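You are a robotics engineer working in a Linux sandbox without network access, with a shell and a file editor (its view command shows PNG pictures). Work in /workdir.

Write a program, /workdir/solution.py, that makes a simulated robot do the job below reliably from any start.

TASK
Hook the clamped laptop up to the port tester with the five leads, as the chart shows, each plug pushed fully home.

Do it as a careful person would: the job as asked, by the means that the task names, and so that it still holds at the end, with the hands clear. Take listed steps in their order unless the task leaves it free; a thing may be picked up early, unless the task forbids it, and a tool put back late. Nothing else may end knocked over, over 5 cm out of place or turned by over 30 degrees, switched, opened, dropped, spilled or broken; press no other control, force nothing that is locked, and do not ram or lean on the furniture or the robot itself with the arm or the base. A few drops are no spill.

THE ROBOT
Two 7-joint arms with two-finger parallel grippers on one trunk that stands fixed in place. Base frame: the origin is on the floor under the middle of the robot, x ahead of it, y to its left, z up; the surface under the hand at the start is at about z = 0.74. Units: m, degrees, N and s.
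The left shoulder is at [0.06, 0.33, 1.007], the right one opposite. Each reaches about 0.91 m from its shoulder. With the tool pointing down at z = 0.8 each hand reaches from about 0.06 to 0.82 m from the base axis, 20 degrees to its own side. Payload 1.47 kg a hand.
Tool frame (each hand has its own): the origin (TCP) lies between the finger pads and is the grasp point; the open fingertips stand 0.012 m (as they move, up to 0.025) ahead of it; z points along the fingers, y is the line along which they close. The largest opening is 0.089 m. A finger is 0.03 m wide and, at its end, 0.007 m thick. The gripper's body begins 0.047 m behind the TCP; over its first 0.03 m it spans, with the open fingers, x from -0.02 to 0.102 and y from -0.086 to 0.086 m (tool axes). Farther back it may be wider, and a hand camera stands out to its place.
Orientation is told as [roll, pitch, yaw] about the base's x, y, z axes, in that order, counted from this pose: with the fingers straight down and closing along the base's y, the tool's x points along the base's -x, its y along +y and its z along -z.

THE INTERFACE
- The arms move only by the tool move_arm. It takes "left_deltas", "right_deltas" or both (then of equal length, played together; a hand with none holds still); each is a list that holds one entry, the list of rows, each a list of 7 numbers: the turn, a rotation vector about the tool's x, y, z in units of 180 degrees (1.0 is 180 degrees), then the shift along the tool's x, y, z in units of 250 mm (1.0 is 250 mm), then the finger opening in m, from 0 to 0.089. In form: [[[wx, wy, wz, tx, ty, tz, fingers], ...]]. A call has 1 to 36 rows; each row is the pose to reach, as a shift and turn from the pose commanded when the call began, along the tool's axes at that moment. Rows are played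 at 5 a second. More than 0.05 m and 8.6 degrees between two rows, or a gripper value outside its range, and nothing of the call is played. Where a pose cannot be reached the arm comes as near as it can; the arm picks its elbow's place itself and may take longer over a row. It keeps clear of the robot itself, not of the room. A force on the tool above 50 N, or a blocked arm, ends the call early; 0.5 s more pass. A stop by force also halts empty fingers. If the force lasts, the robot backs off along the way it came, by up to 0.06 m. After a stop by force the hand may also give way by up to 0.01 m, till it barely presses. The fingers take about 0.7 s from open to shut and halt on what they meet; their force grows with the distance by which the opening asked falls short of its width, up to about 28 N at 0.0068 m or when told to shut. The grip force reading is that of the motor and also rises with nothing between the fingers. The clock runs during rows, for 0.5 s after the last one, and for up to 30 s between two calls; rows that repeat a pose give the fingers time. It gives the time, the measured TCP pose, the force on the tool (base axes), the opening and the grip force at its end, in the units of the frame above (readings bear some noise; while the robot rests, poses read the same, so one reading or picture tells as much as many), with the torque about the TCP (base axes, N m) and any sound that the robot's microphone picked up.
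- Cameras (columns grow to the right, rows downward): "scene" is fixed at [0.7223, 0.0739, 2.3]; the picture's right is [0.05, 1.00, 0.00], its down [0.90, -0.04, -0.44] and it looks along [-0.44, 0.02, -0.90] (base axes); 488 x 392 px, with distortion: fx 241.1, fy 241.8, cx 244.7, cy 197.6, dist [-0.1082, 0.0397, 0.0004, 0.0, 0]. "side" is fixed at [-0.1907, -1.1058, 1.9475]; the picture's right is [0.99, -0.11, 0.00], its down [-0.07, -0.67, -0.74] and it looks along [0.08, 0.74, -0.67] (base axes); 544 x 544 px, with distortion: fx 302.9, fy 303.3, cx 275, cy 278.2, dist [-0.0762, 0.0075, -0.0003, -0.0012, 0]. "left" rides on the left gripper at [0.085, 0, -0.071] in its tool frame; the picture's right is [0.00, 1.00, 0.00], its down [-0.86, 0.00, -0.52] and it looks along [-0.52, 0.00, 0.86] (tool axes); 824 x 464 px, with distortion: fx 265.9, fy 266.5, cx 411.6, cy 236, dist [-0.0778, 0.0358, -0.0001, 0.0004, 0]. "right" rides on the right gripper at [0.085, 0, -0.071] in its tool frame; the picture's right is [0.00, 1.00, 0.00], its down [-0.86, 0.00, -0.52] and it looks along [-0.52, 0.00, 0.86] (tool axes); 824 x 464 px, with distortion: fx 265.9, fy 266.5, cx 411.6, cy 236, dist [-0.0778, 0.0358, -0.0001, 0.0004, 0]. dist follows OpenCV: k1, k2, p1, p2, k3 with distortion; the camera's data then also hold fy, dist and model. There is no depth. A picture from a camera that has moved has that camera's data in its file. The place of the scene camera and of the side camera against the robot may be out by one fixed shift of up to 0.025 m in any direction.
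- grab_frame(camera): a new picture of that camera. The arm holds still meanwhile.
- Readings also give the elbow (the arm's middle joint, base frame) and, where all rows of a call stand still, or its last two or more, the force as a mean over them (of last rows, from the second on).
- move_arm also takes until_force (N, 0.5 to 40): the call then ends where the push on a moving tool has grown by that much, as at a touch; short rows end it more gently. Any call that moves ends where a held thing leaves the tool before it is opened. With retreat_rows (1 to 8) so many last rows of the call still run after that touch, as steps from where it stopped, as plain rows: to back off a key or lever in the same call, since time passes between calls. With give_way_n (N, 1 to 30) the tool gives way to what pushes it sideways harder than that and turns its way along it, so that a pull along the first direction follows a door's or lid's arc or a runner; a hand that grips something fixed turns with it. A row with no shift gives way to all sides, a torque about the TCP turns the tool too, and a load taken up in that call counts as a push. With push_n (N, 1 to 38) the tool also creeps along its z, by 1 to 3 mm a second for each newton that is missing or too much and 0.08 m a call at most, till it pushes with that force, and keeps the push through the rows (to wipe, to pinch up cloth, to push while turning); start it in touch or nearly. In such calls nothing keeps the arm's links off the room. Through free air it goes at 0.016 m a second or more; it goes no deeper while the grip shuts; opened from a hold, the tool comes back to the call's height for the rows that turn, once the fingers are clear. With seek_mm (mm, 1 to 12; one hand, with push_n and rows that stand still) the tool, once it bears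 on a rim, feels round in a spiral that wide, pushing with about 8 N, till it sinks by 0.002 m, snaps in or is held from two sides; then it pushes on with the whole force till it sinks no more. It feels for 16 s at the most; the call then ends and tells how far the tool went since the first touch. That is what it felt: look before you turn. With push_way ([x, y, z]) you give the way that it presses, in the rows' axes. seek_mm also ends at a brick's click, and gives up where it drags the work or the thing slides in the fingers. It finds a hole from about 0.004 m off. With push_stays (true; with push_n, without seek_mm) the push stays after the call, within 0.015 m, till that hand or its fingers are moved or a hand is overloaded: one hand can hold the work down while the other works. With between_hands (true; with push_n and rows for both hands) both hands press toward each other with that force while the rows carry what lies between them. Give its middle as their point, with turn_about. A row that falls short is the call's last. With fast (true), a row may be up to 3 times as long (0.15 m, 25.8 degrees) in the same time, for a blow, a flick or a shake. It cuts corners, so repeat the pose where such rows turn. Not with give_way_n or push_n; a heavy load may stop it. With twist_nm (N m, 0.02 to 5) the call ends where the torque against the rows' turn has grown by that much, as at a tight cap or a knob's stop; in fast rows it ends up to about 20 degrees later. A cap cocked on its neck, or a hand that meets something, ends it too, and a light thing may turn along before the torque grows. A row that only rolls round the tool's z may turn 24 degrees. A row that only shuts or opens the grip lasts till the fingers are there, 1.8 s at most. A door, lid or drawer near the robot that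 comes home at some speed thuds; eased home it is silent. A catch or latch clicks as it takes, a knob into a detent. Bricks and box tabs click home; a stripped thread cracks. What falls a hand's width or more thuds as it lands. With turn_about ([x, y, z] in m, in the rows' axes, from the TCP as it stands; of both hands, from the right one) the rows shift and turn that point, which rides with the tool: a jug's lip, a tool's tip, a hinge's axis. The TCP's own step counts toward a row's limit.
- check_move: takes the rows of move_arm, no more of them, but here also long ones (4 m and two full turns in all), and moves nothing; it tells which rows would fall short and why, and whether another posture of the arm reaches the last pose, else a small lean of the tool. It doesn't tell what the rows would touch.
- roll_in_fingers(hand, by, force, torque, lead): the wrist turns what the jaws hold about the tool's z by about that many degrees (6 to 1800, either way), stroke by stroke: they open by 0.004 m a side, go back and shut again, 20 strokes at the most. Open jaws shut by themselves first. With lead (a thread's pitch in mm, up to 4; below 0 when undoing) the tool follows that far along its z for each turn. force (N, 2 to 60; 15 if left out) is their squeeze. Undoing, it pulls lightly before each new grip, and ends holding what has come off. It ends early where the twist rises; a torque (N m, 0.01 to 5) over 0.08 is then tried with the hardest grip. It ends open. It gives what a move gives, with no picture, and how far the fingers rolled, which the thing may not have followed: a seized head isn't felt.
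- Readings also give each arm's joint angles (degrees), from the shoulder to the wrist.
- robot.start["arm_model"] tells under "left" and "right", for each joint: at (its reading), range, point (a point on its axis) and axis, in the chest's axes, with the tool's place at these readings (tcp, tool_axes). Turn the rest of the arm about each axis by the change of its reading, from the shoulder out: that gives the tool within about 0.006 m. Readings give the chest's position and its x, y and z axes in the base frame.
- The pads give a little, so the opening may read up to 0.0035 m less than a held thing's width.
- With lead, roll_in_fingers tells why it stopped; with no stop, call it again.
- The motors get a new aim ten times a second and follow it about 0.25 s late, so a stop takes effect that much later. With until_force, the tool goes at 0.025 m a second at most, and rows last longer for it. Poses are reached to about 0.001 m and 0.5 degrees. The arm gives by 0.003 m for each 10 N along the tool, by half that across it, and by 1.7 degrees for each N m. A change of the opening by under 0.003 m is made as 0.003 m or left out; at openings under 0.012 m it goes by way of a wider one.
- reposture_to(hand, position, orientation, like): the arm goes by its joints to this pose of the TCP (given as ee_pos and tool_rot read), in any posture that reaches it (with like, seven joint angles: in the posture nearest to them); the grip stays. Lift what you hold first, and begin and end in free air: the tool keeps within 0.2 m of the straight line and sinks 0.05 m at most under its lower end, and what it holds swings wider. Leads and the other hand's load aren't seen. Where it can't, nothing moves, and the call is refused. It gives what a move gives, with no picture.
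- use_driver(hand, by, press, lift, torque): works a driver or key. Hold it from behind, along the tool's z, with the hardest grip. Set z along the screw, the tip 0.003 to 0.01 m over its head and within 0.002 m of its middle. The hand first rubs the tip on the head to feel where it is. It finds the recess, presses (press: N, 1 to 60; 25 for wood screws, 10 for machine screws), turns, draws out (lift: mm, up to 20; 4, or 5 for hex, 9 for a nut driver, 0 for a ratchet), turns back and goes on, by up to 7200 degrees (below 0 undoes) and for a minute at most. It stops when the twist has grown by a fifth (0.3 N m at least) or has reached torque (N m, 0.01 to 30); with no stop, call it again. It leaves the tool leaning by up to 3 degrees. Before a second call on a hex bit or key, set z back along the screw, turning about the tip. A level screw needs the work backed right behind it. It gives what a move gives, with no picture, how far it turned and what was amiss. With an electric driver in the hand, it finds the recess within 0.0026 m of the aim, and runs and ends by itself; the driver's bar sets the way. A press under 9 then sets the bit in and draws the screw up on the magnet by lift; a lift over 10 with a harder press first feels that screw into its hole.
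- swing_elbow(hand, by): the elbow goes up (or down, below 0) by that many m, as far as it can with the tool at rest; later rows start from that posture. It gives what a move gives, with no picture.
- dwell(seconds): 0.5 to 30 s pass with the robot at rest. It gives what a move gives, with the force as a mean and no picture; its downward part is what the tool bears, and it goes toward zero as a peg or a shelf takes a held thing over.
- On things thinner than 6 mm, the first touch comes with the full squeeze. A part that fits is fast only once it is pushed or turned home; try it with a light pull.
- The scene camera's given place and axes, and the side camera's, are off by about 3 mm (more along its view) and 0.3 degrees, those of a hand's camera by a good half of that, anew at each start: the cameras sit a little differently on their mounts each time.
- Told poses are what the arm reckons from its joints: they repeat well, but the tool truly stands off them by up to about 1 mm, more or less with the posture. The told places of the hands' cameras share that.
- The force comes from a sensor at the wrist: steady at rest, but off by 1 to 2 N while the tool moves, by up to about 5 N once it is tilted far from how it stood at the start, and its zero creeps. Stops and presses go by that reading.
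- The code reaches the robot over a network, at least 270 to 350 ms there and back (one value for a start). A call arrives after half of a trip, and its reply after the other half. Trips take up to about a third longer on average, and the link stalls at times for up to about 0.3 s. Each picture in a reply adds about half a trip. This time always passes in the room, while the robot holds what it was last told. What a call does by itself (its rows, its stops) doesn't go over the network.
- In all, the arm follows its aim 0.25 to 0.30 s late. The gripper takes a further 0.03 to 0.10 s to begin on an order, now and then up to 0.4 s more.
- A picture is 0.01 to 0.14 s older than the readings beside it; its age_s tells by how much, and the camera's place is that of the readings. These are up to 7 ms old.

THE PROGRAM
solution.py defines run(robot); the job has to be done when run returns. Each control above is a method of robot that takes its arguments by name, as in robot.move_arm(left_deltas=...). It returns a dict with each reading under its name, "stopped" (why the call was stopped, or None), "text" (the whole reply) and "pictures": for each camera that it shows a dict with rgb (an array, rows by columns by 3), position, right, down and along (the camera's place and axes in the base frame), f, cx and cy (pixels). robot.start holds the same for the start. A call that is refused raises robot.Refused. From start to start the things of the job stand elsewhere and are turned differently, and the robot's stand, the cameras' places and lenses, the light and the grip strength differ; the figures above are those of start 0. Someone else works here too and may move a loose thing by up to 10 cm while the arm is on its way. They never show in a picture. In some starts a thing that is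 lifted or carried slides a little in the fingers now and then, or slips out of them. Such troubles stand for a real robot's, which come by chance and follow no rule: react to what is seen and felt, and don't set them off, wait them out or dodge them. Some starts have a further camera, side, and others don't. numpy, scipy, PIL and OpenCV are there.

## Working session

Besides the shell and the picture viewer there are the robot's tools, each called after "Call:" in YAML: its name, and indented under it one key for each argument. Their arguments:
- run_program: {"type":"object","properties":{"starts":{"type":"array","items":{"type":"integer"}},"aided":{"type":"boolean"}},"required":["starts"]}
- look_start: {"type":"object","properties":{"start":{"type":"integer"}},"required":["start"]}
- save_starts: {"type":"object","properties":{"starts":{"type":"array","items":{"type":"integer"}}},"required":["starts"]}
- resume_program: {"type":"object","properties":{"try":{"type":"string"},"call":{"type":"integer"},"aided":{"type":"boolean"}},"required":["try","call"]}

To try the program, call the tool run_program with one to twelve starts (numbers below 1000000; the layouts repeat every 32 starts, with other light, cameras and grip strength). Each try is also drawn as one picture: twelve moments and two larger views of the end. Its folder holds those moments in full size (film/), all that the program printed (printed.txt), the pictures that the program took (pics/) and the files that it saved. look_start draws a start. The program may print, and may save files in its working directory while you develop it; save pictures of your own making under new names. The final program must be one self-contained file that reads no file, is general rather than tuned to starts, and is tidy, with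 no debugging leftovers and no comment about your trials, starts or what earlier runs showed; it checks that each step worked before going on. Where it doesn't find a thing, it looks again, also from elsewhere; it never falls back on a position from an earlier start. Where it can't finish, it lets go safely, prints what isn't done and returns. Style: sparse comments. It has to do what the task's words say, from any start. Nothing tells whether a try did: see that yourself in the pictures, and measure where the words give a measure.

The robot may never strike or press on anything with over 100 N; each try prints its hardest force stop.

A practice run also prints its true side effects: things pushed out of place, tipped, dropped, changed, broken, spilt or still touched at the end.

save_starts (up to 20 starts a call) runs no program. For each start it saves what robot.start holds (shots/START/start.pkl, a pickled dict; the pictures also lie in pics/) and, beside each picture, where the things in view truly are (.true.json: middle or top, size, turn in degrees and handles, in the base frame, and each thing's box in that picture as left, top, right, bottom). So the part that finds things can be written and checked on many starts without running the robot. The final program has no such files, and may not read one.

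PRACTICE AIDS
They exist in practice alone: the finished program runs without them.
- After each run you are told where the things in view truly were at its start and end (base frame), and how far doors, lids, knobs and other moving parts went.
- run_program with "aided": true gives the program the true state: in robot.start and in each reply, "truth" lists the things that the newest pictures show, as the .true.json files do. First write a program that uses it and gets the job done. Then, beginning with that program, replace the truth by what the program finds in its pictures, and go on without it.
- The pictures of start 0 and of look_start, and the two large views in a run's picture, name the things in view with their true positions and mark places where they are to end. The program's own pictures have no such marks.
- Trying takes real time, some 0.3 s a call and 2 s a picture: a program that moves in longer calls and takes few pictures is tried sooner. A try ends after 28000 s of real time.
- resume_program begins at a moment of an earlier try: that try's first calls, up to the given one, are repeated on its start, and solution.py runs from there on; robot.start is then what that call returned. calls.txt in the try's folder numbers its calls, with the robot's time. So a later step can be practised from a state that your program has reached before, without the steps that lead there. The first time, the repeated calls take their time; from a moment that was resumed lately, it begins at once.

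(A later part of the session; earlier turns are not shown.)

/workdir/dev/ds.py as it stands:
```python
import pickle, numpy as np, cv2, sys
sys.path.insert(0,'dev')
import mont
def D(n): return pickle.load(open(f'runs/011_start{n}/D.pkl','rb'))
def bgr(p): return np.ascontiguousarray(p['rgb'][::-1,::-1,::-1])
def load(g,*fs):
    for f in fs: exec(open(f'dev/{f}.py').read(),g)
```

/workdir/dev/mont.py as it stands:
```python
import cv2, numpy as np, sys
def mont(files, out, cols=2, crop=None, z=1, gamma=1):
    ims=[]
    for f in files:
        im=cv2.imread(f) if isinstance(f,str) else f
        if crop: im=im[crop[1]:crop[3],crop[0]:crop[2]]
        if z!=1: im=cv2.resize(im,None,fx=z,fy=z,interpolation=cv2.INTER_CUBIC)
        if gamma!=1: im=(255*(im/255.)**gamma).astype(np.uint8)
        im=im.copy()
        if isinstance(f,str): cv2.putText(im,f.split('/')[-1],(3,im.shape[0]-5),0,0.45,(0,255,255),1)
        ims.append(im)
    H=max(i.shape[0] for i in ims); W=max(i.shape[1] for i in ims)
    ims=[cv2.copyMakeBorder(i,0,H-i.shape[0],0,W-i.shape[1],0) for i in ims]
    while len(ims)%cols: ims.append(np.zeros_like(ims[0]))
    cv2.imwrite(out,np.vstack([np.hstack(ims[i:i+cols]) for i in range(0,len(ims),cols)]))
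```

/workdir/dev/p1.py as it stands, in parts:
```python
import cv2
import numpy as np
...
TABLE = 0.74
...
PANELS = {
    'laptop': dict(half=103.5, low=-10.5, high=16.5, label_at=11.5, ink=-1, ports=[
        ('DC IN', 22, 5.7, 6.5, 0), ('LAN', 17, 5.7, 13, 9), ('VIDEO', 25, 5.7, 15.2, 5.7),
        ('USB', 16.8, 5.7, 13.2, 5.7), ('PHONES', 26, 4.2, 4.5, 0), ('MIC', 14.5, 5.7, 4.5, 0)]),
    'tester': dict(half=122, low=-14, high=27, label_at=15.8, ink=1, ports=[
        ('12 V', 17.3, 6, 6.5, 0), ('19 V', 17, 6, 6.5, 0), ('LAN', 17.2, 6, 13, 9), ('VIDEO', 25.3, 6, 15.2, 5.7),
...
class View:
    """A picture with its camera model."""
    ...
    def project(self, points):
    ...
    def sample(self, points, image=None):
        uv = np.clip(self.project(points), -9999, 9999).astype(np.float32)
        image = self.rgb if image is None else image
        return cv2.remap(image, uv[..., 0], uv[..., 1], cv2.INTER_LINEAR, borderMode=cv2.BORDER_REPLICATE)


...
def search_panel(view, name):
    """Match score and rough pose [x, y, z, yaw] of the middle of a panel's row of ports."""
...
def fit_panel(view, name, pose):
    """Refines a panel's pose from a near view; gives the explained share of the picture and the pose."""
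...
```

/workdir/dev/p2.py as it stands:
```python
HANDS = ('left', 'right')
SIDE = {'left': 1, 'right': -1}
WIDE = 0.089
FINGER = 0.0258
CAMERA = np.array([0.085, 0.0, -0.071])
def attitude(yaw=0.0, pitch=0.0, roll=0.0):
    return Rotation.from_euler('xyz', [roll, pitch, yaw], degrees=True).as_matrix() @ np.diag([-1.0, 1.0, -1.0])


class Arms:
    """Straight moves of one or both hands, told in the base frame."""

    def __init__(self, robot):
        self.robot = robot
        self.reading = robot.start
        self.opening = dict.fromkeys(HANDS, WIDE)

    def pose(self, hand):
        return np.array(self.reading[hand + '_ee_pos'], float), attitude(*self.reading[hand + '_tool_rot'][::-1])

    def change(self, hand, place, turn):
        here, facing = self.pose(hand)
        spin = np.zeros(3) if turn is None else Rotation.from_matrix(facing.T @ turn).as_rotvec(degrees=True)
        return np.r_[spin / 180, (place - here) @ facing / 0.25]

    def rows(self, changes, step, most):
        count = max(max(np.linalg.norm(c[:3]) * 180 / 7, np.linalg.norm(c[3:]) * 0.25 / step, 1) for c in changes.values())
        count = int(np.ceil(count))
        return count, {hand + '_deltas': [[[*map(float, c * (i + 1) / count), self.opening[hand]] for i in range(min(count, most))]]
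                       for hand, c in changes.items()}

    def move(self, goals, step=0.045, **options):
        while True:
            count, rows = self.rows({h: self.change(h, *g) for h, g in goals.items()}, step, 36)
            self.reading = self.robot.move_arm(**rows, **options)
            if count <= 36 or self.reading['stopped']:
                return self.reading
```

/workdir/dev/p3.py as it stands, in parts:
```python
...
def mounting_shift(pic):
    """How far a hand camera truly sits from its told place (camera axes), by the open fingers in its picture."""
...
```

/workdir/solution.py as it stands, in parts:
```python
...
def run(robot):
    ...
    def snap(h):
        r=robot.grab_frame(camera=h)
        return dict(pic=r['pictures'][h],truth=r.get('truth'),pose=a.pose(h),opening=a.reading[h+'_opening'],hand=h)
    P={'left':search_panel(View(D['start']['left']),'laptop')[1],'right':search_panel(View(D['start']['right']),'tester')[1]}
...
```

View /workdir/v/a.png

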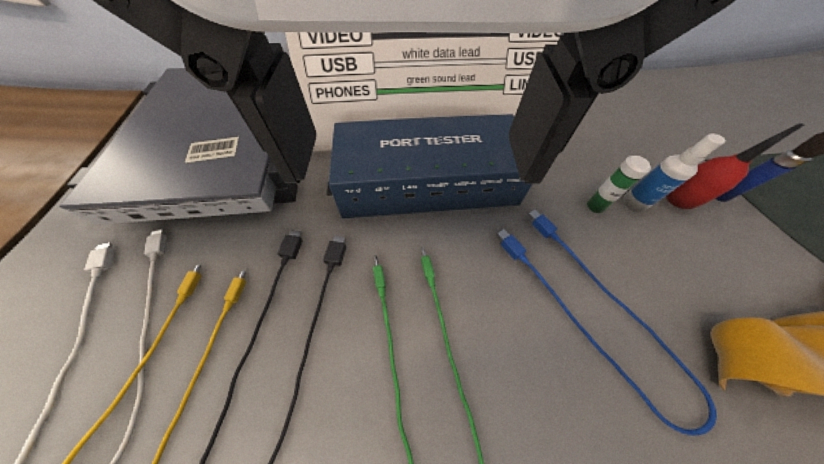

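```bash
cd /workdir; cat > dev/p4.py <<'EOF'


# The chart: each lead's two ports, with its plug's measures (m) and its tint against the bench.
Lead = namedtuple('Lead', 'ports width height tip tint')
LEADS = {
    'power': Lead(('DC IN', '19 V'), 0.012, 0.012, 0.010, (1.55, 1.33, 0.52)),
    'network': Lead(('LAN', 'LAN'), 0.016, 0.014, 0.013, (0.53, 0.82, 1.35)),
    'video': Lead(('VIDEO', 'VIDEO'), 0.021, 0.012, 0.009, (0.55, 0.55, 0.55)),
    'data': Lead(('USB', 'USB B'), 0.017, 0.011, 0.009, (1.38, 1.38, 1.38)),
    'sound': Lead(('PHONES', 'LINE IN'), 0.011, 0.011, 0.014, (0.65, 1.13, 0.69)),
}
BODY = 0.028
BOOT = 0.010
CORD_STEP = 0.004

# A plug's place is the middle of its body; its cord is traced from the boot on.
Plug = namedtuple('Plug', 'place yaw cord score')


def way(yaw):
    return np.stack([np.cos(np.radians(yaw)), np.sin(np.radians(yaw))], -1)


def disc(diameter):
    return cv2.getStructuringElement(cv2.MORPH_ELLIPSE, (int(diameter) | 1,) * 2)


class Map:
    """The bench from above: for each lead, how much of each cell has its colour."""

    def __init__(self, views, low, high, res, hidden):
        self.low, self.res, self.eyes = np.asarray(low, float), res, [v.origin for v in views]
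        self.grid = np.stack(np.meshgrid(*(np.arange(a, b, res) for a, b in zip(low, high)), indexing='ij'), -1)
        points = np.dstack([self.grid, np.full(self.grid.shape[:2], TABLE + 0.003)])
        ratio, clutter, total = 0, 0, 1e-30
        for view in views:
            uv = view.project(points)
            seen = (uv > 1).all(2) & (uv < [view.rgb.shape[1] - 2, view.centre[1] + 0.13 * view.focal[1]]).all(2)
            weight = seen * np.exp(-np.sum((self.grid - view.origin[:2]) ** 2, 2) / 0.008)
            part, strange = self.against_bench(view.sample(points) + 2, seen & ~hidden(self.grid))
            ratio, clutter, total = ratio + weight[..., None] * part, clutter + weight * strange, total + weight
        self.seen = total > 2e-30
        self.clutter = (clutter / total > 0.5) | hidden(self.grid)
        logs = np.log(np.where((self.seen & ~self.clutter)[..., None], ratio / total[..., None], 1))
        light = logs.mean(2)
        colour = logs - light[..., None]
        strength = np.linalg.norm(colour, axis=2) + 1e-6
        self.share = {}
        for name, lead in LEADS.items():
            tint = np.log(lead.tint)
            hue = tint - tint.mean()
            if hue.std() > 0.01:
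                along = colour @ hue / np.linalg.norm(hue)
                share = along / np.linalg.norm(hue) * np.clip((along / strength - 0.7) / 0.15, 0, 1)
            else:
                share = (np.exp(light) - 1) / (lead.tint[0] - 1) * np.clip((0.22 - strength) / 0.1, 0, 1)
            self.share[name] = np.clip(share, 0, 1).astype(np.float32)

    def against_bench(self, top, usable):
        """Each cell's colour as a multiple of the bare bench's there, and where bulky things lie."""
        logs = np.log(cv2.GaussianBlur(top, (0, 0), 0.001 / self.res) / np.median(top[usable], 0))
        strange = ((logs.std(2) > 0.11) | (logs.mean(2) < -0.75)) & usable
        core = cv2.morphologyEx(strange.astype(np.uint8), cv2.MORPH_OPEN, disc(0.034 / self.res))
        thick = cv2.morphologyEx(strange.astype(np.uint8), cv2.MORPH_OPEN, disc(0.009 / self.res))
        strange = cv2.dilate(ndimage.binary_dilation(core, iterations=int(0.03 / self.res), mask=thick > 0).astype(np.uint8),
                             disc(0.006 / self.res)) > 0
        near = ndimage.distance_transform_edt(~usable | strange, return_distances=False, return_indices=True)
        rough = cv2.medianBlur(np.clip(top[tuple(near)], 1, 255).astype(np.uint8), int(0.06 / self.res) | 1)
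        marked = (np.abs(cv2.GaussianBlur(top, (0, 0), 0.001 / self.res) / rough - 1).max(2) > 0.15).astype(np.uint8)
        bare = (usable & ~strange & (cv2.dilate(marked, disc(0.005 / self.res)) == 0)).astype(np.float32)[..., None] + 1e-3
        sigma = 0.006 / self.res
        bench = (cv2.GaussianBlur(np.where(bare > 0.5, top, rough) * bare, (0, 0), sigma) /
                 cv2.GaussianBlur(bare, (0, 0), sigma)[..., None])
        return top / bench, strange

    def at(self, image, places):
        cells = (np.asarray(places) - self.low) / self.res
        return ndimage.map_coordinates(image, np.moveaxis(cells, -1, 0), order=1)

    def trace(self, name, start, yaw, steps=58):
        """Follows a cord from a plug's boot, across the cords that cover it."""
        turns = np.array([-27, -18, -9, 0, 9, 18, 27])
        paths, yaws, sums = np.array([[start]]), np.array([yaw + 180.0]), np.zeros((1, 1))
        for _ in range(steps):
            ahead = yaws[:, None] + turns
            points = paths[:, -1:] + CORD_STEP * way(ahead)
            totals = sums[:, -1:] + np.minimum(self.at(self.share[name], points), 0.8) - 0.25 - (turns / 45) ** 2
            i, j = np.unravel_index(np.argsort(-totals.ravel())[:150], totals.shape)
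            paths = np.concatenate([paths[i], points[i, j][:, None]], 1)
            yaws, sums = ahead[i, j], np.c_[sums[i], totals[i, j]]
        return paths[0, :sums[0].argmax() + 1]

    def outline(self, name, place, yaw, eye):
        """Points just inside and just outside a plug's outline, as it is seen from the eye."""
        lead = LEADS[name]
        ahead, left = way(yaw), way(yaw + 90)
        rims = []
        for a, b, out in (((-0.4, 0.5), (0.4, 0.5), left), ((-0.4, -0.5), (0.4, -0.5), -left),
                          ((0.5, -0.4), (0.5, 0.4), ahead), ((-0.5, 0.45), (-0.5, 0.32), -ahead), ((-0.5, -0.45), (-0.5, -0.32), -ahead)):
            rim = place + np.linspace(a, b, 8 if a[0] == -0.5 else 16) * [BODY, lead.width] @ np.array([ahead, left])
            z = lead.height - 0.0005 if (place - eye[:2]) @ out > 0 else 0.0005
            rims.append((eye[:2] + (rim - eye[:2]) * (eye[2] - TABLE - 0.003) / (eye[2] - TABLE - z), out))
        for side in (left, -left):
            rims.append((place - np.linspace(0.018, 0.032, 8)[:, None] * ahead + np.linspace(0.0035, 0.002, 8)[:, None] * side, side))
        return [np.concatenate([rim + reach * out for rim, out in rims]) for reach in (-0.0013, 0.0013)]

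    def refine(self, name, place, yaw):
        eye = min(self.eyes, key=lambda e: np.linalg.norm(e[:2] - place))
        share = cv2.GaussianBlur(self.share[name], (0, 0), 0.0007 / self.res)

        def misfit(step):
            inner, outer = self.outline(name, place + step[:2] / 1000, yaw + 3 * step[2], eye)
            return np.mean(self.at(share, outer) - self.at(share, inner))

        best = optimize.minimize(misfit, np.zeros(3), method='Nelder-Mead',
                                 options=dict(initial_simplex=np.r_[-np.ones((1, 3)), 2 * np.eye(3) - 0.5], xatol=0.05))
        return place + best.x[:2] / 1000, (yaw + 3 * best.x[2] + 180) % 360 - 180, -best.fun

    def plugs(self, name, shortest=0.04):
        """The plugs of a lead that lie on the bench, the surest first."""
        lead, shrink = LEADS[name], max(1, round(0.0015 / self.res))
        share = cv2.GaussianBlur(self.share[name], (0, 0), 0.4 * shrink)[::shrink, ::shrink]
        reach = int(0.042 / self.res / shrink)
        cells = np.moveaxis(np.mgrid[-reach:reach + 1, -reach:reach + 1], 0, -1) * self.res * shrink
        scores, yaws = [], np.arange(-180, 180, 10)
        for yaw in yaws:
            along, across = cells @ way(yaw) - 0.001, np.abs(cells @ way(yaw + 90))
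            body = (np.abs(along) < BODY / 2) & (across < lead.width / 2)
            stub = (along < -BODY / 2) & (along > -0.036) & (across < 0.002)
            rim = (np.abs(along) < BODY / 2 + 0.008) & (across < lead.width / 2 + 0.009) & (across > lead.width / 2 + 0.003)
            rim |= (along < -0.02) & (along > -0.03) & (across > 0.006) & (across < 0.012)
            nose = (along > BODY / 2 + 0.011) & (along < BODY / 2 + 0.02) & (across < 0.005)
            kernel = 0.75 * body / body.sum() + 0.25 * stub / stub.sum() - 0.8 * rim / rim.sum() - 0.3 * nose / nose.sum()
            scores.append(cv2.filter2D(share, -1, kernel, borderType=cv2.BORDER_CONSTANT))
        best, turn = np.max(scores, 0), np.argmax(scores, 0)
        found = []
        while best.max() > 0.45:
            i, j = np.unravel_index(best.argmax(), best.shape)
            score = float(best[i, j])
            place, yaw, fit = self.refine(name, self.grid[i * shrink, j * shrink], yaws[turn[i, j]])
            cord = self.trace(name, place - (BODY / 2 + BOOT) * way(yaw), yaw)
            offsets = self.grid[::shrink, ::shrink] - place
            best[(np.abs(offsets @ way(yaw)) < 0.03) & (np.abs(offsets @ way(yaw + 90)) < lead.width * 0.8)] = 0
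            best[i, j] = 0
            if len(cord) * CORD_STEP >= shortest:
                found.append(Plug(place, yaw, cord, (score, fit)))
        return found
EOF
sed -i 's/^import cv2$/from collections import namedtuple\n\nimport cv2/' dev/p1.py
cat > dev/draw.py <<'EOF'
COL=dict(power=(0,200,255),network=(255,80,0),video=(0,0,0),data=(255,255,255),sound=(0,170,0))
def draw(m,plugs,z=1):
    im=np.full(m.seen.shape+(3,),128,np.float32)
    for k,s in m.share.items(): im+=s[...,None]*(np.array(COL[k])-128)
    im[m.clutter]=(128,100,160); im[~m.seen]=(60,60,60)
    im=np.ascontiguousarray(np.clip(im,0,255).astype(np.uint8)[::-1,::-1])
    if z!=1: im=cv2.resize(im,None,fx=z,fy=z)
    H,W=m.seen.shape
    def P(p): c=(np.asarray(p)-m.low)/m.res; return np.round(np.stack([W-1-c[...,1],H-1-c[...,0]],-1)*z).astype(np.int32)
    for k,ps in plugs.items():
        for p in ps:
            a,l=way(p.yaw),way(p.yaw+90); w=LEADS[k].width/2
            cv2.polylines(im,[P([p.place+a*u+l*v for u,v in ((-.014,-w),(.014,-w),(.022,0),(.014,w),(-.014,w))])],True,(0,0,255),1)
            for q in P(p.cord)[::2]: cv2.circle(im,tuple(int(v) for v in q),1,(0,0,255),-1)
    return im,P
EOF
cat > dev/t4.py <<'EOF'
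import sys,time; sys.path.insert(0,'dev')
from ds import *
load(globals(),'p1','p2','p3','p4','draw')
np.set_printoptions(precision=2,suppress=True,linewidth=200)
cal=pickle.load(open('dev/cal.pkl','rb'))
ims=[]
for n in range(12):
  d=D(n); t0=time.time()
  mid=(d['coarse']['left']+d['coarse']['right'])/2; mid[0]=0.635+round((mid[0]-0.635)/0.05)*0.05
  def hidden(g):
      return (g[...,0]>mid[0]-0.003)&(np.abs(g[...,1]-mid[1])<0.28)|(g[...,0]<mid[0]-0.348)
  m=Map([View(d['survey'][h]['pic'],cal[n,h]) for h in HANDS],mid[:2]+[-0.35,-0.5],mid[:2]+[0.02,0.42],0.001,hidden)
  t1=time.time()
  pl={k:m.plugs(k) for k in LEADS}
  T={tuple(t['centre']):t for h in HANDS for t in d['survey'][h]['truth'] if t['name'].endswith('plug')}
  out=[]
  for k in pl:
    for p in pl[k]:
        c=p.place+way(p.yaw)*((LEADS[k].tip-0.01)/2)
        t=min(T.values(),key=lambda t:np.linalg.norm(c-t['centre'][:2]))
        out.append([*((c-t['centre'][:2])*1000),p.yaw-t['yaw']-90,*p.score,len(p.cord)])
  out=np.array(out)
  print(n,[len(v) for v in pl.values()],'mean',out.mean(0),'maxabs',np.abs(out).max(0)[:3],'min',out.min(0)[3:],round(t1-t0,1),round(time.time()-t1,1))
  ims.append(draw(m,pl)[0])
mont.mont(ims[:6],'v/a.png',2); mont.mont(ims[6:],'v/b.png',2)
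EOF
python3 dev/t4.py
```

```text
0 [3, 3, 4, 2, 4] mean [-30.91 -14.38   7.31   0.71   0.33  50.  ] maxabs [195.58 174.07 187.46] min [ 0.45  0.13 10.  ] 0.4 1.2
1 [2, 2, 2, 2, 5] mean [-35.09  -3.15 -14.68   0.77   0.4   53.77] maxabs [204.74  25.71 185.45] min [ 0.46  0.17 10.  ] 0.3 1.1
2 [2, 2, 5, 2, 2] mean [-30.29 -23.55 -10.51   0.76   0.37  55.85] maxabs [170.69 112.12 168.03] min [ 0.46  0.14 37.  ] 0.3 1.1
3 [2, 2, 3, 2, 2] mean [-14.98  14.47  15.16   0.82   0.42  55.91] maxabs [151.13 161.56 153.05] min [ 0.47  0.18 34.  ] 0.3 1.0
4 [3, 2, 7, 2, 2] mean [-23.55   1.49   2.56   0.72   0.33  47.94] maxabs [142.5   42.23 172.43] min [ 0.45  0.12 11.  ] 0.3 1.2
5 [2, 2, 3, 2, 4] mean [-34.58 -10.98 -13.91   0.75   0.37  52.69] maxabs [211.05  93.   197.84] min [ 0.47  0.12 11.  ] 0.3 1.0
6 [2, 2, 9, 2, 2] mean [-20.67 -22.04 -11.95   0.7    0.34  45.35] maxabs [125.38  91.5  186.14] min [ 0.45  0.11 20.  ] 0.3 1.2
7 [2, 3, 4, 2, 3] mean [-19.48  -5.89 -31.18   0.74   0.34  52.5 ] maxabs [140.82 142.98 194.12] min [ 0.45  0.12 12.  ] 0.3 1.1
8 [2, 2, 3, 2, 3] mean [-30.67 -17.5  -27.23   0.74   0.37  56.  ] maxabs [202.28 139.51 182.31] min [ 0.47  0.17 45.  ] 0.3 1.1
9 [2, 2, 4, 2, 3] mean [-25.01  -5.08 -12.91   0.77   0.38  51.31] maxabs [137.67  55.54 175.46] min [ 0.45  0.13 25.  ] 0.3 1.1
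10 [2, 2, 2, 3, 2] mean [  2.31   0.46 -14.73   0.82   0.42  50.  ] maxabs [ 39.06   8.33 166.21] min [ 0.47  0.19 11.  ] 0.3 1.1
11 [3, 2, 3, 2, 2] mean [-21.54   4.38 -16.9    0.76   0.36  52.5 ] maxabs [187.9   56.12 185.55] min [ 0.46  0.16 12.  ] 0.3 1.1
```

View /workdir/v/a.png

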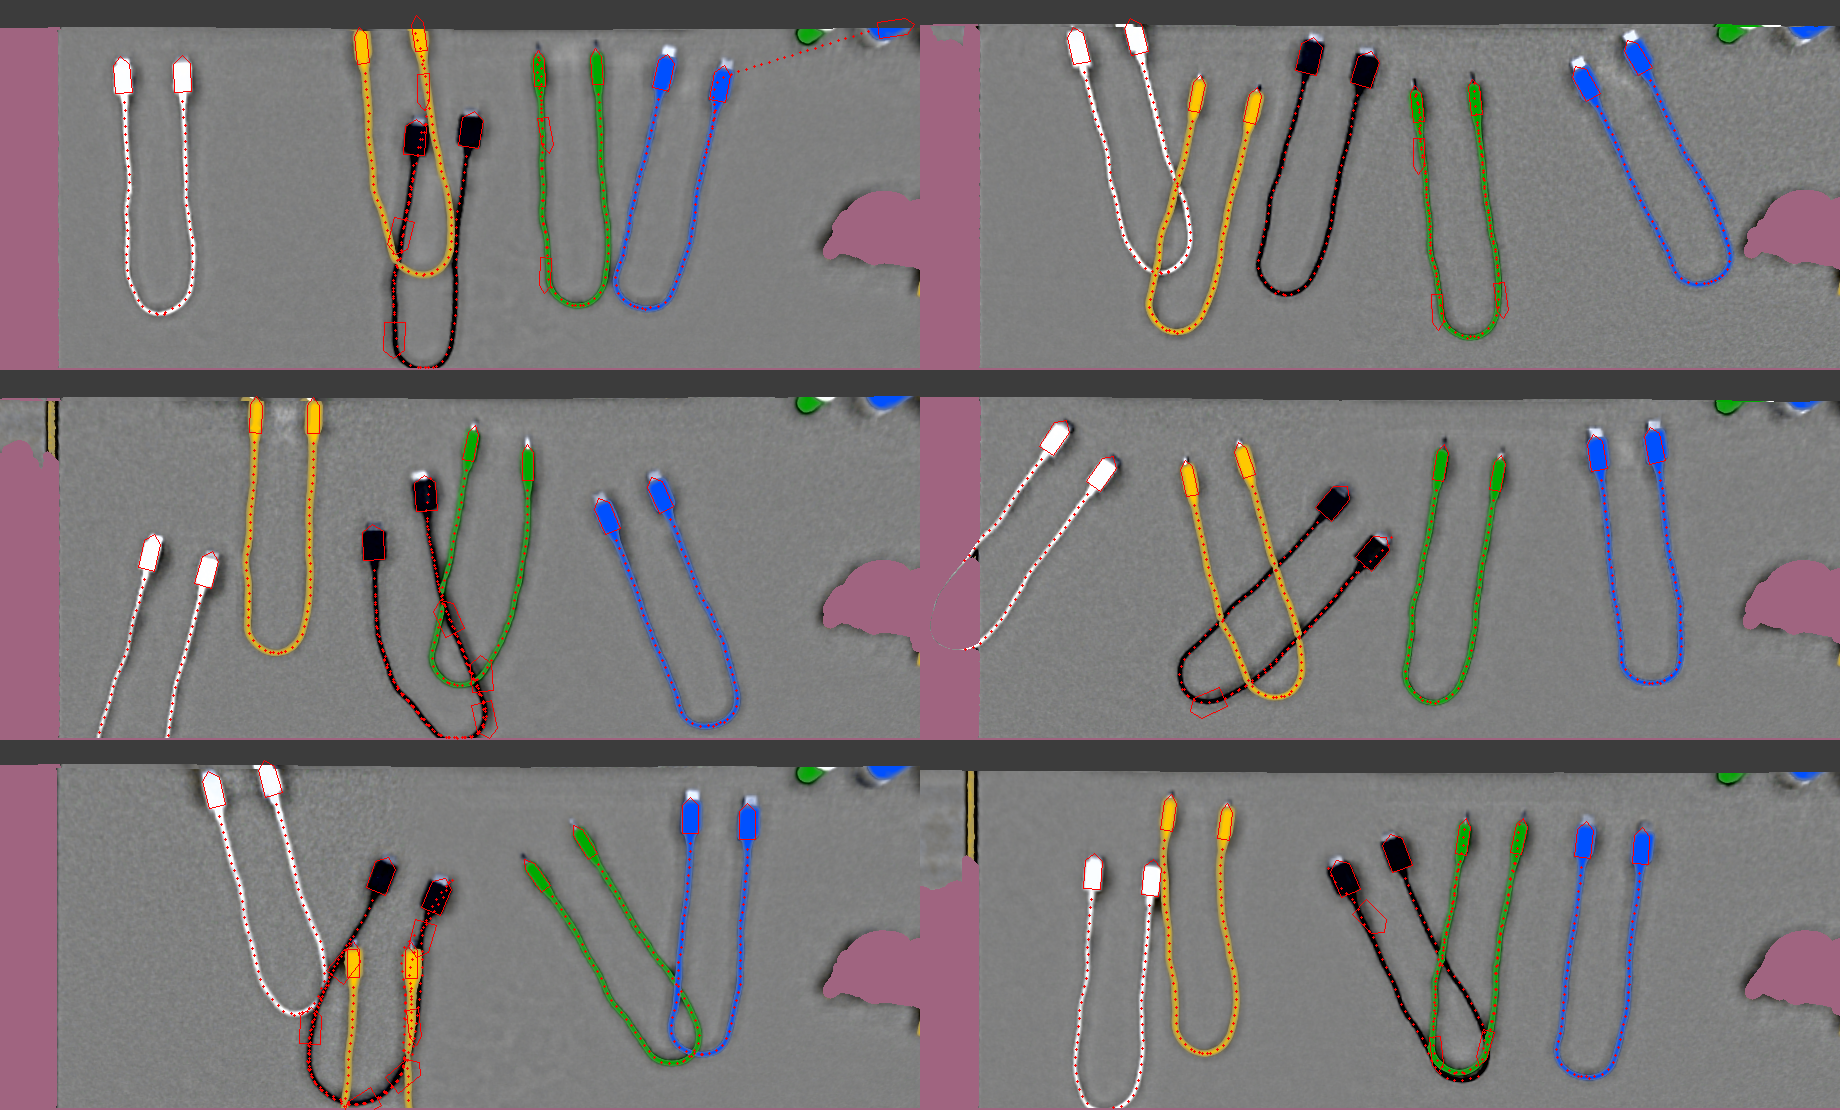

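View /workdir/v/b.png

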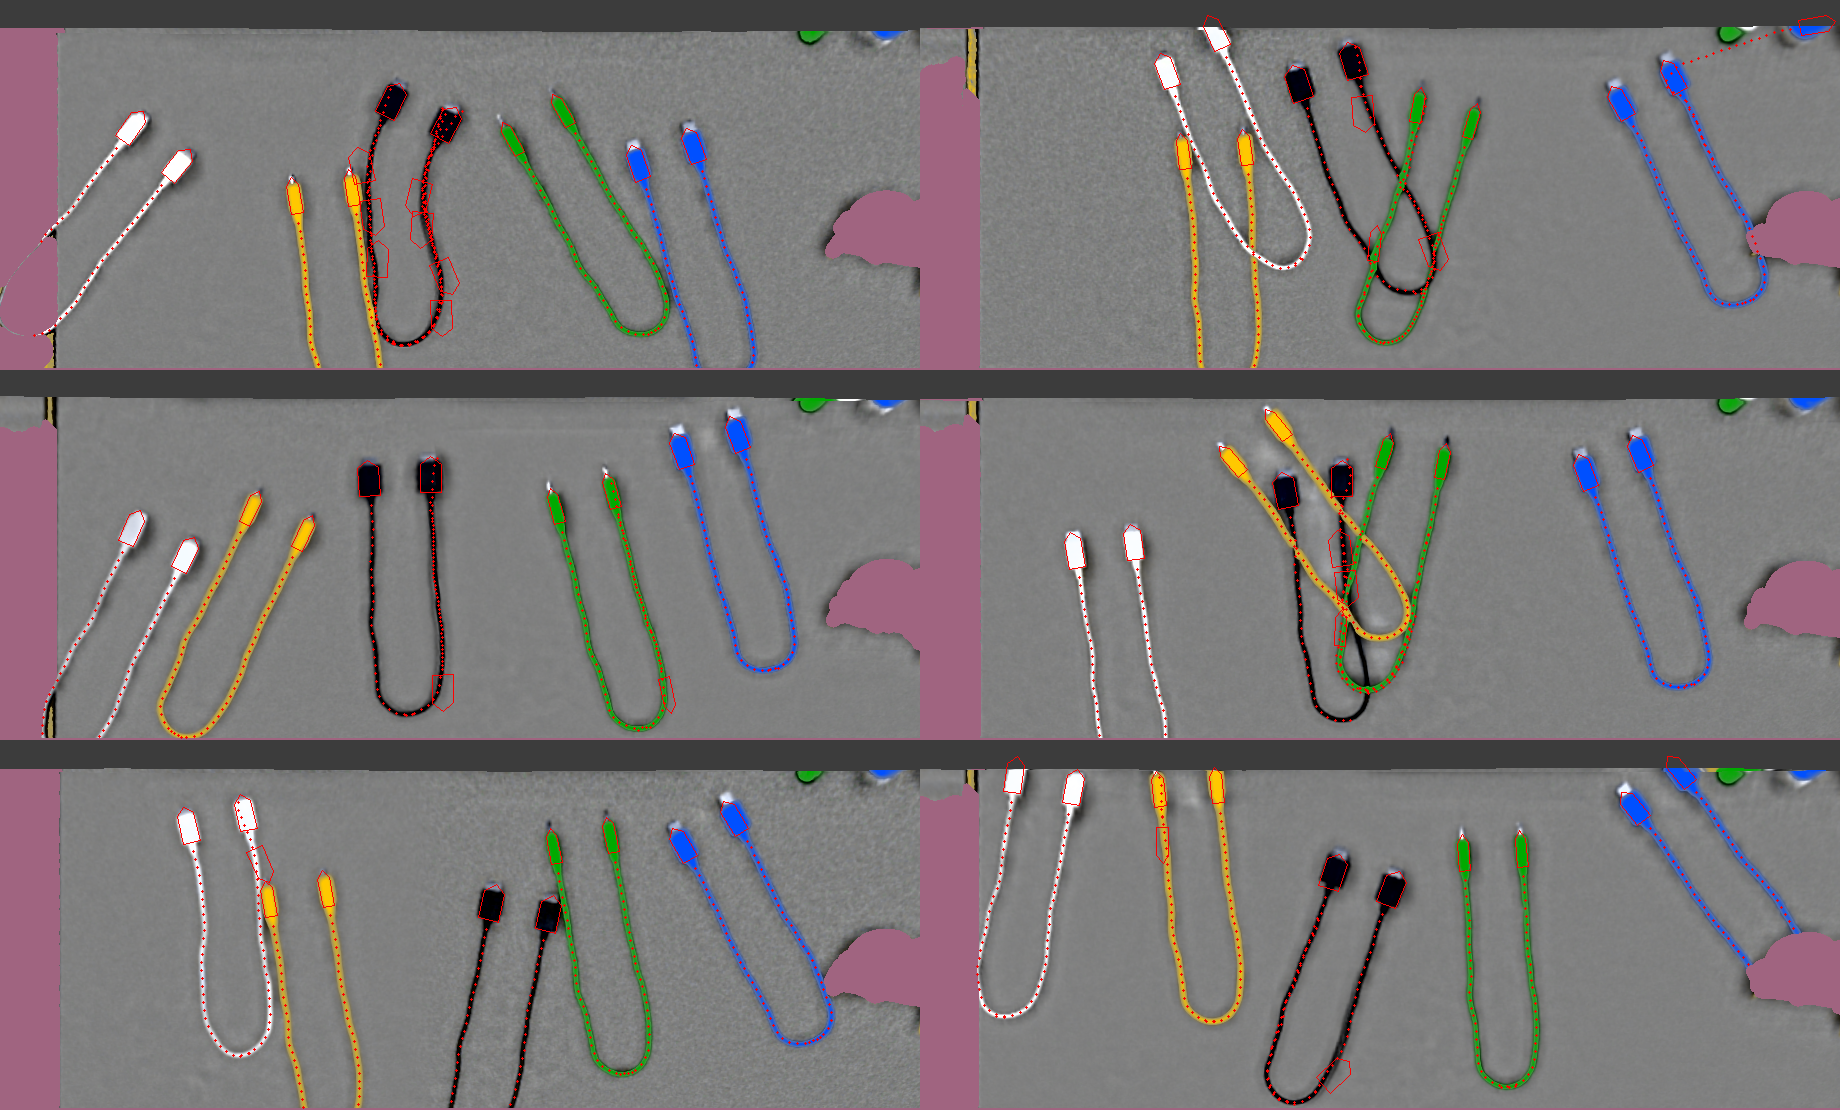

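```bash
cd /workdir; python3 - <<'EOF'
import re
s=open('dev/p4.py').read()
s=s.replace("""            seen = (uv > 1).all(2) & (uv < [view.rgb.shape[1] - 2, view.centre[1] + 0.13 * view.focal[1]]).all(2)
""","""            aside, down = np.moveaxis((uv - view.centre) / view.focal, -1, 0)
            fingers = (down > 0.45) | ((down > 0.13) & (np.abs(aside) > 0.32) & (np.abs(aside) < 0.38 + down))
            seen = (uv > 1).all(2) & (uv < np.subtract(view.rgb.shape[1::-1], 2)).all(2) & ~fingers
""")
s=s.replace("""        return paths[0, :sums[0].argmax() + 1]
""","""        lost = np.maximum.accumulate(sums[0]) - sums[0] > 2.5
        return paths[0, :sums[0, :lost.argmax() if lost.any() else None].argmax() + 1]
""")
s=s.replace("while best.max() > 0.45:","while best.max() > 0.58 and len(found) < 2:")
s=s.replace("found.append(Plug(place, yaw, cord, (score, fit)))","found.append(Plug(place, yaw, cord, (score, fit)))")
open('dev/p4.py','w').write(s)
s=open('dev/p2.py').read()
s=s[:s.index('class Arms')]+'''class Arms:
    """Straight moves of one or both hands, told in the base frame."""

    def __init__(self, robot):
        self.robot = robot
        self.reading = robot.start
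        self.opening = dict.fromkeys(HANDS, WIDE)
        self.sounds = ''

    def pose(self, hand):
        return np.array(self.reading[hand + '_ee_pos'], float), attitude(*self.reading[hand + '_tool_rot'][::-1])

    def change(self, hand, place, turn=None):
        here, facing = self.pose(hand)
        spin = np.zeros(3) if turn is None else Rotation.from_matrix(facing.T @ turn).as_rotvec(degrees=True)
        return np.r_[spin / 180, (place - here) @ facing / 0.25]

    def row(self, hand, change):
        return [*map(float, change), self.opening[hand]]

    def reaches(self, hand, poses):
        rows = [self.row(hand, self.change(hand, *pose)) for pose in poses]
        return 'fall short' not in self.robot.check_move(**{hand + '_deltas': [rows]})['text']

    def move(self, goals, step=0.045, settle=0, **options):
        """Tells whether the hands got there."""
        while True:
            changes = {hand: self.change(hand, *goal) for hand, goal in goals.items()}
            count = int(max(max(np.linalg.norm(c[:3]) * 180 / 7, np.linalg.norm(c[3:]) * 0.25 / step) for c in changes.values())) + 1
            parts = np.minimum(np.arange(1, count + settle + 1) / count, 1)[:36]
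            self.reading = self.robot.move_arm(**{hand + '_deltas': [[self.row(hand, c * part) for part in parts]]
                                                  for hand, c in changes.items()}, **options)
            self.sounds += str(self.reading.get('heard') or '')
            if parts[-1] == 1 or self.reading['stopped'] or 'out of reach' in self.reading['text']:
                break
        rest = [self.change(hand, *goal) for hand, goal in goals.items()]
        return all(np.linalg.norm(c[:3]) * 180 < 3 and np.linalg.norm(c[3:]) * 0.25 < 0.003 for c in rest)

    def shift(self, hand, by, **options):
        return self.move({hand: (self.pose(hand)[0] + by,)}, **options)

    def grip(self, hand, opening):
        self.opening[hand] = opening
        self.shift(hand, 0)
        return self.reading[hand + '_opening']
'''
open('dev/p2.py','w').write(s)
EOF
python3 dev/t4.py
cat > dev/p5.py <<'EOF'


DEVICE = {'left': 'laptop', 'right': 'tester'}
WORK_DEPTH = 0.348


class Job:
    def __init__(self, robot):
        self.robot, self.arms = robot, Arms(robot)
        self.shift = {hand: np.zeros(3) for hand in HANDS}
        self.panel = {}

    def picture(self, hand):
        return self.robot.grab_frame(camera=hand)['pictures'][hand]

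    def view(self, hand):
        return View(self.picture(hand), self.shift[hand])

    def above(self, hand, depth, height, pitch):
        """The pose that holds a hand's camera over its half of the bench."""
        turn = attitude(0, pitch)
        return np.array([self.face - depth, self.middle + 0.17 * SIDE[hand], TABLE + height]) - turn @ CAMERA, turn

    def aside(self, hand):
        return np.array([0.42, 0.42 * SIDE[hand], 1.05]), attitude()

    @property
    def face(self):
        return np.mean([pose[0] for pose in self.panel.values()])

    @property
    def middle(self):
        return np.mean([pose[1] for pose in self.panel.values()])

    def find_panels(self):
        for hand in HANDS:
            self.panel[hand] = search_panel(View(self.robot.start['pictures'][hand]), DEVICE[hand])[1]
        self.arms.move({hand: self.above(hand, 0.33, 0.2, 10) for hand in HANDS})
        for hand in HANDS:
            score, self.shift[hand] = mounting_shift(self.picture(hand))
            print(hand, 'shift', score, self.shift[hand])
        self.arms.move({hand: (np.array([pose[0] - 0.022, pose[1], TABLE + 0.11]), attitude(0, -15))
                        for hand, pose in self.panel.items()}, settle=2)
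        for hand in HANDS:
            score, self.panel[hand] = fit_panel(self.view(hand), DEVICE[hand], self.panel[hand])
            print(hand, 'panel', score, self.panel[hand])

    def hidden(self, grid):
        """Where the devices stand, and what lies beyond the bench's front edge."""
        mask = grid[..., 0] < self.face - WORK_DEPTH
        for hand, pose in self.panel.items():
            mask |= (grid[..., 0] > pose[0] - 0.003) & (np.abs(grid[..., 1] - pose[1]) < PANELS[DEVICE[hand]]['half'] / 1000 + 0.03)
        return mask

    def survey(self):
        self.arms.move({hand: self.above(hand, 0.222, 0.405, 8) for hand in HANDS}, settle=1)
        centre = np.array([self.face, self.middle])
        self.map = Map([self.view(hand) for hand in HANDS], centre + [-0.35, -0.52], centre + [0.02, 0.44], 0.001, self.hidden)
        self.plugs = {name: sorted(self.map.plugs(name), key=lambda p: -p.place[1]) for name in LEADS}
EOF
cat > dev/x1.py <<'EOF'

np.set_printoptions(precision=4,suppress=True,linewidth=200)
def run(robot):
    j=Job(robot); a=j.arms
    j.find_panels()
    N=[0]
    def look(tag):
        j.survey()
        x=np.arange(j.face-0.37,j.face+0.02,0.001)
        im,P=draw(j.map,j.plugs); cv2.putText(im,tag,(5,15),0,0.5,(0,255,255),1)
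        cv2.imwrite(f'm{N[0]:02d}.png',im); N[0]+=1
        print(tag,{k:[(round(j.face-p.place[0],3),round(p.place[1],3),round(p.yaw)) for p in v] for k,v in j.plugs.items() if k in tag}.__repr__().replace('np.float64',''))
    def drag(name,leg,s,y,d=0.22,lift=0.02,tail=0.05):
        ps=j.plugs[name]
        if len(ps)<2: return print('missing',name)
        c=ps[leg].cord; i=min(int(s/CORD_STEP),len(c)-4)
        p=c[i]; t=c[i-3]-c[i+3]; yaw=np.degrees(np.arctan2(t[1],t[0]))
        m=np.mean([q.place for q in ps],0); k=min(len(ps[0].cord),len(ps[1].cord),46)-1
        v=m-(ps[0].cord[k]+ps[1].cord[k])/2; h=np.degrees(np.arctan2(v[1],v[0]))
        end=np.array([j.face-d,y])+((p-m)@way(h))*way(0)+((p-m)@way(h+90))*way(90)
        hand='left' if p[1]+end[1]>0 else 'right'; other=HANDS[hand=='left']
        z=TABLE+FINGER-0.0003
        a.opening[hand]=0.024
        ok=[a.move({hand:(np.r_[p,z+0.06],attitude(yaw)),other:j.aside(other)})]
        ok+=[a.move({hand:(np.r_[p,z+0.008],attitude(yaw))})]
        ok+=[a.move({hand:(np.r_[p,z],attitude(yaw))},step=0.004,until_force=6)]
        zz=a.pose(hand)[0][2]-z
        g=a.grip(hand,0)
        a.shift(hand,[0,0,lift],step=0.02)
        ok+=[a.move({hand:(np.r_[end+[tail,0],z+lift],attitude(yaw-h))},step=0.02)]
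        ok+=[a.move({hand:(np.r_[end,z+lift],attitude(yaw-h))},step=0.02)]
        ok+=[a.move({hand:(np.r_[end,z+0.004],attitude(yaw-h))},step=0.02)]
        print(name,hand,ok,'dz',round(zz,4),'grip',g,a.reading[hand+'_opening'],'h',round(h),'target',d,y)
        a.grip(hand,0.024); a.shift(hand,[0,0,0.06]); a.opening[hand]=WIDE
        look(f'{name} leg{leg} s{s} y{y}')
    look('start power network video data sound')
    key=(round(j.face/0.05-0.2)*0.05+0.035, round(j.middle/0.05))
    print(key)
    if key[1]==-2:   # 8
        drag('data',0,0.17,0.21); drag('power',0,0.10,0.095); drag('video',1,0.17,-0.02); drag('sound',1,0.10,-0.135); drag('network',0,0.17,-0.25,0.17)
    elif key[1]==-1:  # 4
        drag('network',1,0.17,-0.36,0.22); drag('sound',0,0.17,-0.2); drag('data',0,0.17,0.22); drag('video',0,0.15,-0.09); drag('power',0,0.08,0.08)
    elif key[1]==0:  # 9
        drag('video',0,0.17,0.0); drag('sound',1,0.17,-0.12); drag('power',0,0.10,0.12)
    else: # 7
        drag('data',1,0.15,0.36,0.2); drag('sound',1,0.18,-0.06); drag('video',0,0.1,0.06); drag('power',0,0.1,0.18)
EOF
cat dev/p1.py dev/p2.py dev/p3.py dev/p4.py dev/p5.py dev/draw.py dev/x1.py > solution.py
```

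```text
0 [2, 2, 2, 2, 2] mean [-0.19 -0.28  0.5   0.85  0.43 59.  ] maxabs [4.17 2.32 3.77] min [ 0.82  0.2  59.  ] 0.3 0.9
1 [2, 2, 2, 2, 2] mean [-0.3   0.43  0.23  0.85  0.47 59.  ] maxabs [4.64 1.6  3.45] min [ 0.81  0.36 59.  ] 0.3 0.9
2 [2, 2, 2, 2, 2] mean [-1.1  -0.75  0.5   0.85  0.43 55.1 ] maxabs [2.16 2.91 3.73] min [ 0.8   0.32 37.  ] 0.3 0.9
3 [2, 2, 2, 2, 2] mean [-1.36 -0.24  1.37  0.86  0.45 55.8 ] maxabs [3.61 2.5  3.64] min [ 0.83  0.36 34.  ] 0.3 0.9
4 [2, 2, 2, 2, 2] mean [-1.41 -0.87  0.84  0.87  0.44 50.9 ] maxabs [2.48 1.98 2.85] min [ 0.81  0.35 30.  ] 0.3 0.9
5 [2, 2, 2, 2, 2] mean [-2.46 -0.19  0.24  0.83  0.43 57.1 ] maxabs [4.17 2.1  3.47] min [ 0.76  0.3  49.  ] 0.3 0.9
6 [2, 2, 2, 2, 2] mean [-1.57 -0.37  0.94  0.86  0.46 49.3 ] maxabs [3.19 3.43 3.97] min [ 0.82  0.38 31.  ] 0.3 0.9
7 [2, 2, 2, 2, 2] mean [-0.72 -0.88  0.65  0.86  0.43 56.9 ] maxabs [2.76 1.84 3.47] min [ 0.79  0.32 48.  ] 0.3 0.9
8 [2, 2, 2, 2, 2] mean [-1.07 -1.14  0.95  0.8   0.41 56.9 ] maxabs [2.96 3.48 3.78] min [ 0.7  0.3 45. ] 0.3 0.9
9 [2, 2, 2, 2, 2] mean [-1.09 -0.44  1.08  0.86  0.44 52.2 ] maxabs [2.07 1.86 2.83] min [ 0.76  0.34 25.  ] 0.3 0.9
10 [2, 2, 2, 2, 2] mean [-1.36 -0.33  0.41  0.85  0.45 53.9 ] maxabs [2.49 0.89 3.27] min [ 0.78  0.32 43.  ] 0.3 0.9
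11 [2, 2, 2, 2, 2] mean [-2.75 -0.47  1.62  0.81  0.38 55.6 ] maxabs [11.69  6.09  7.26] min [ 0.68  0.17 41.  ] 0.3 0.9
```

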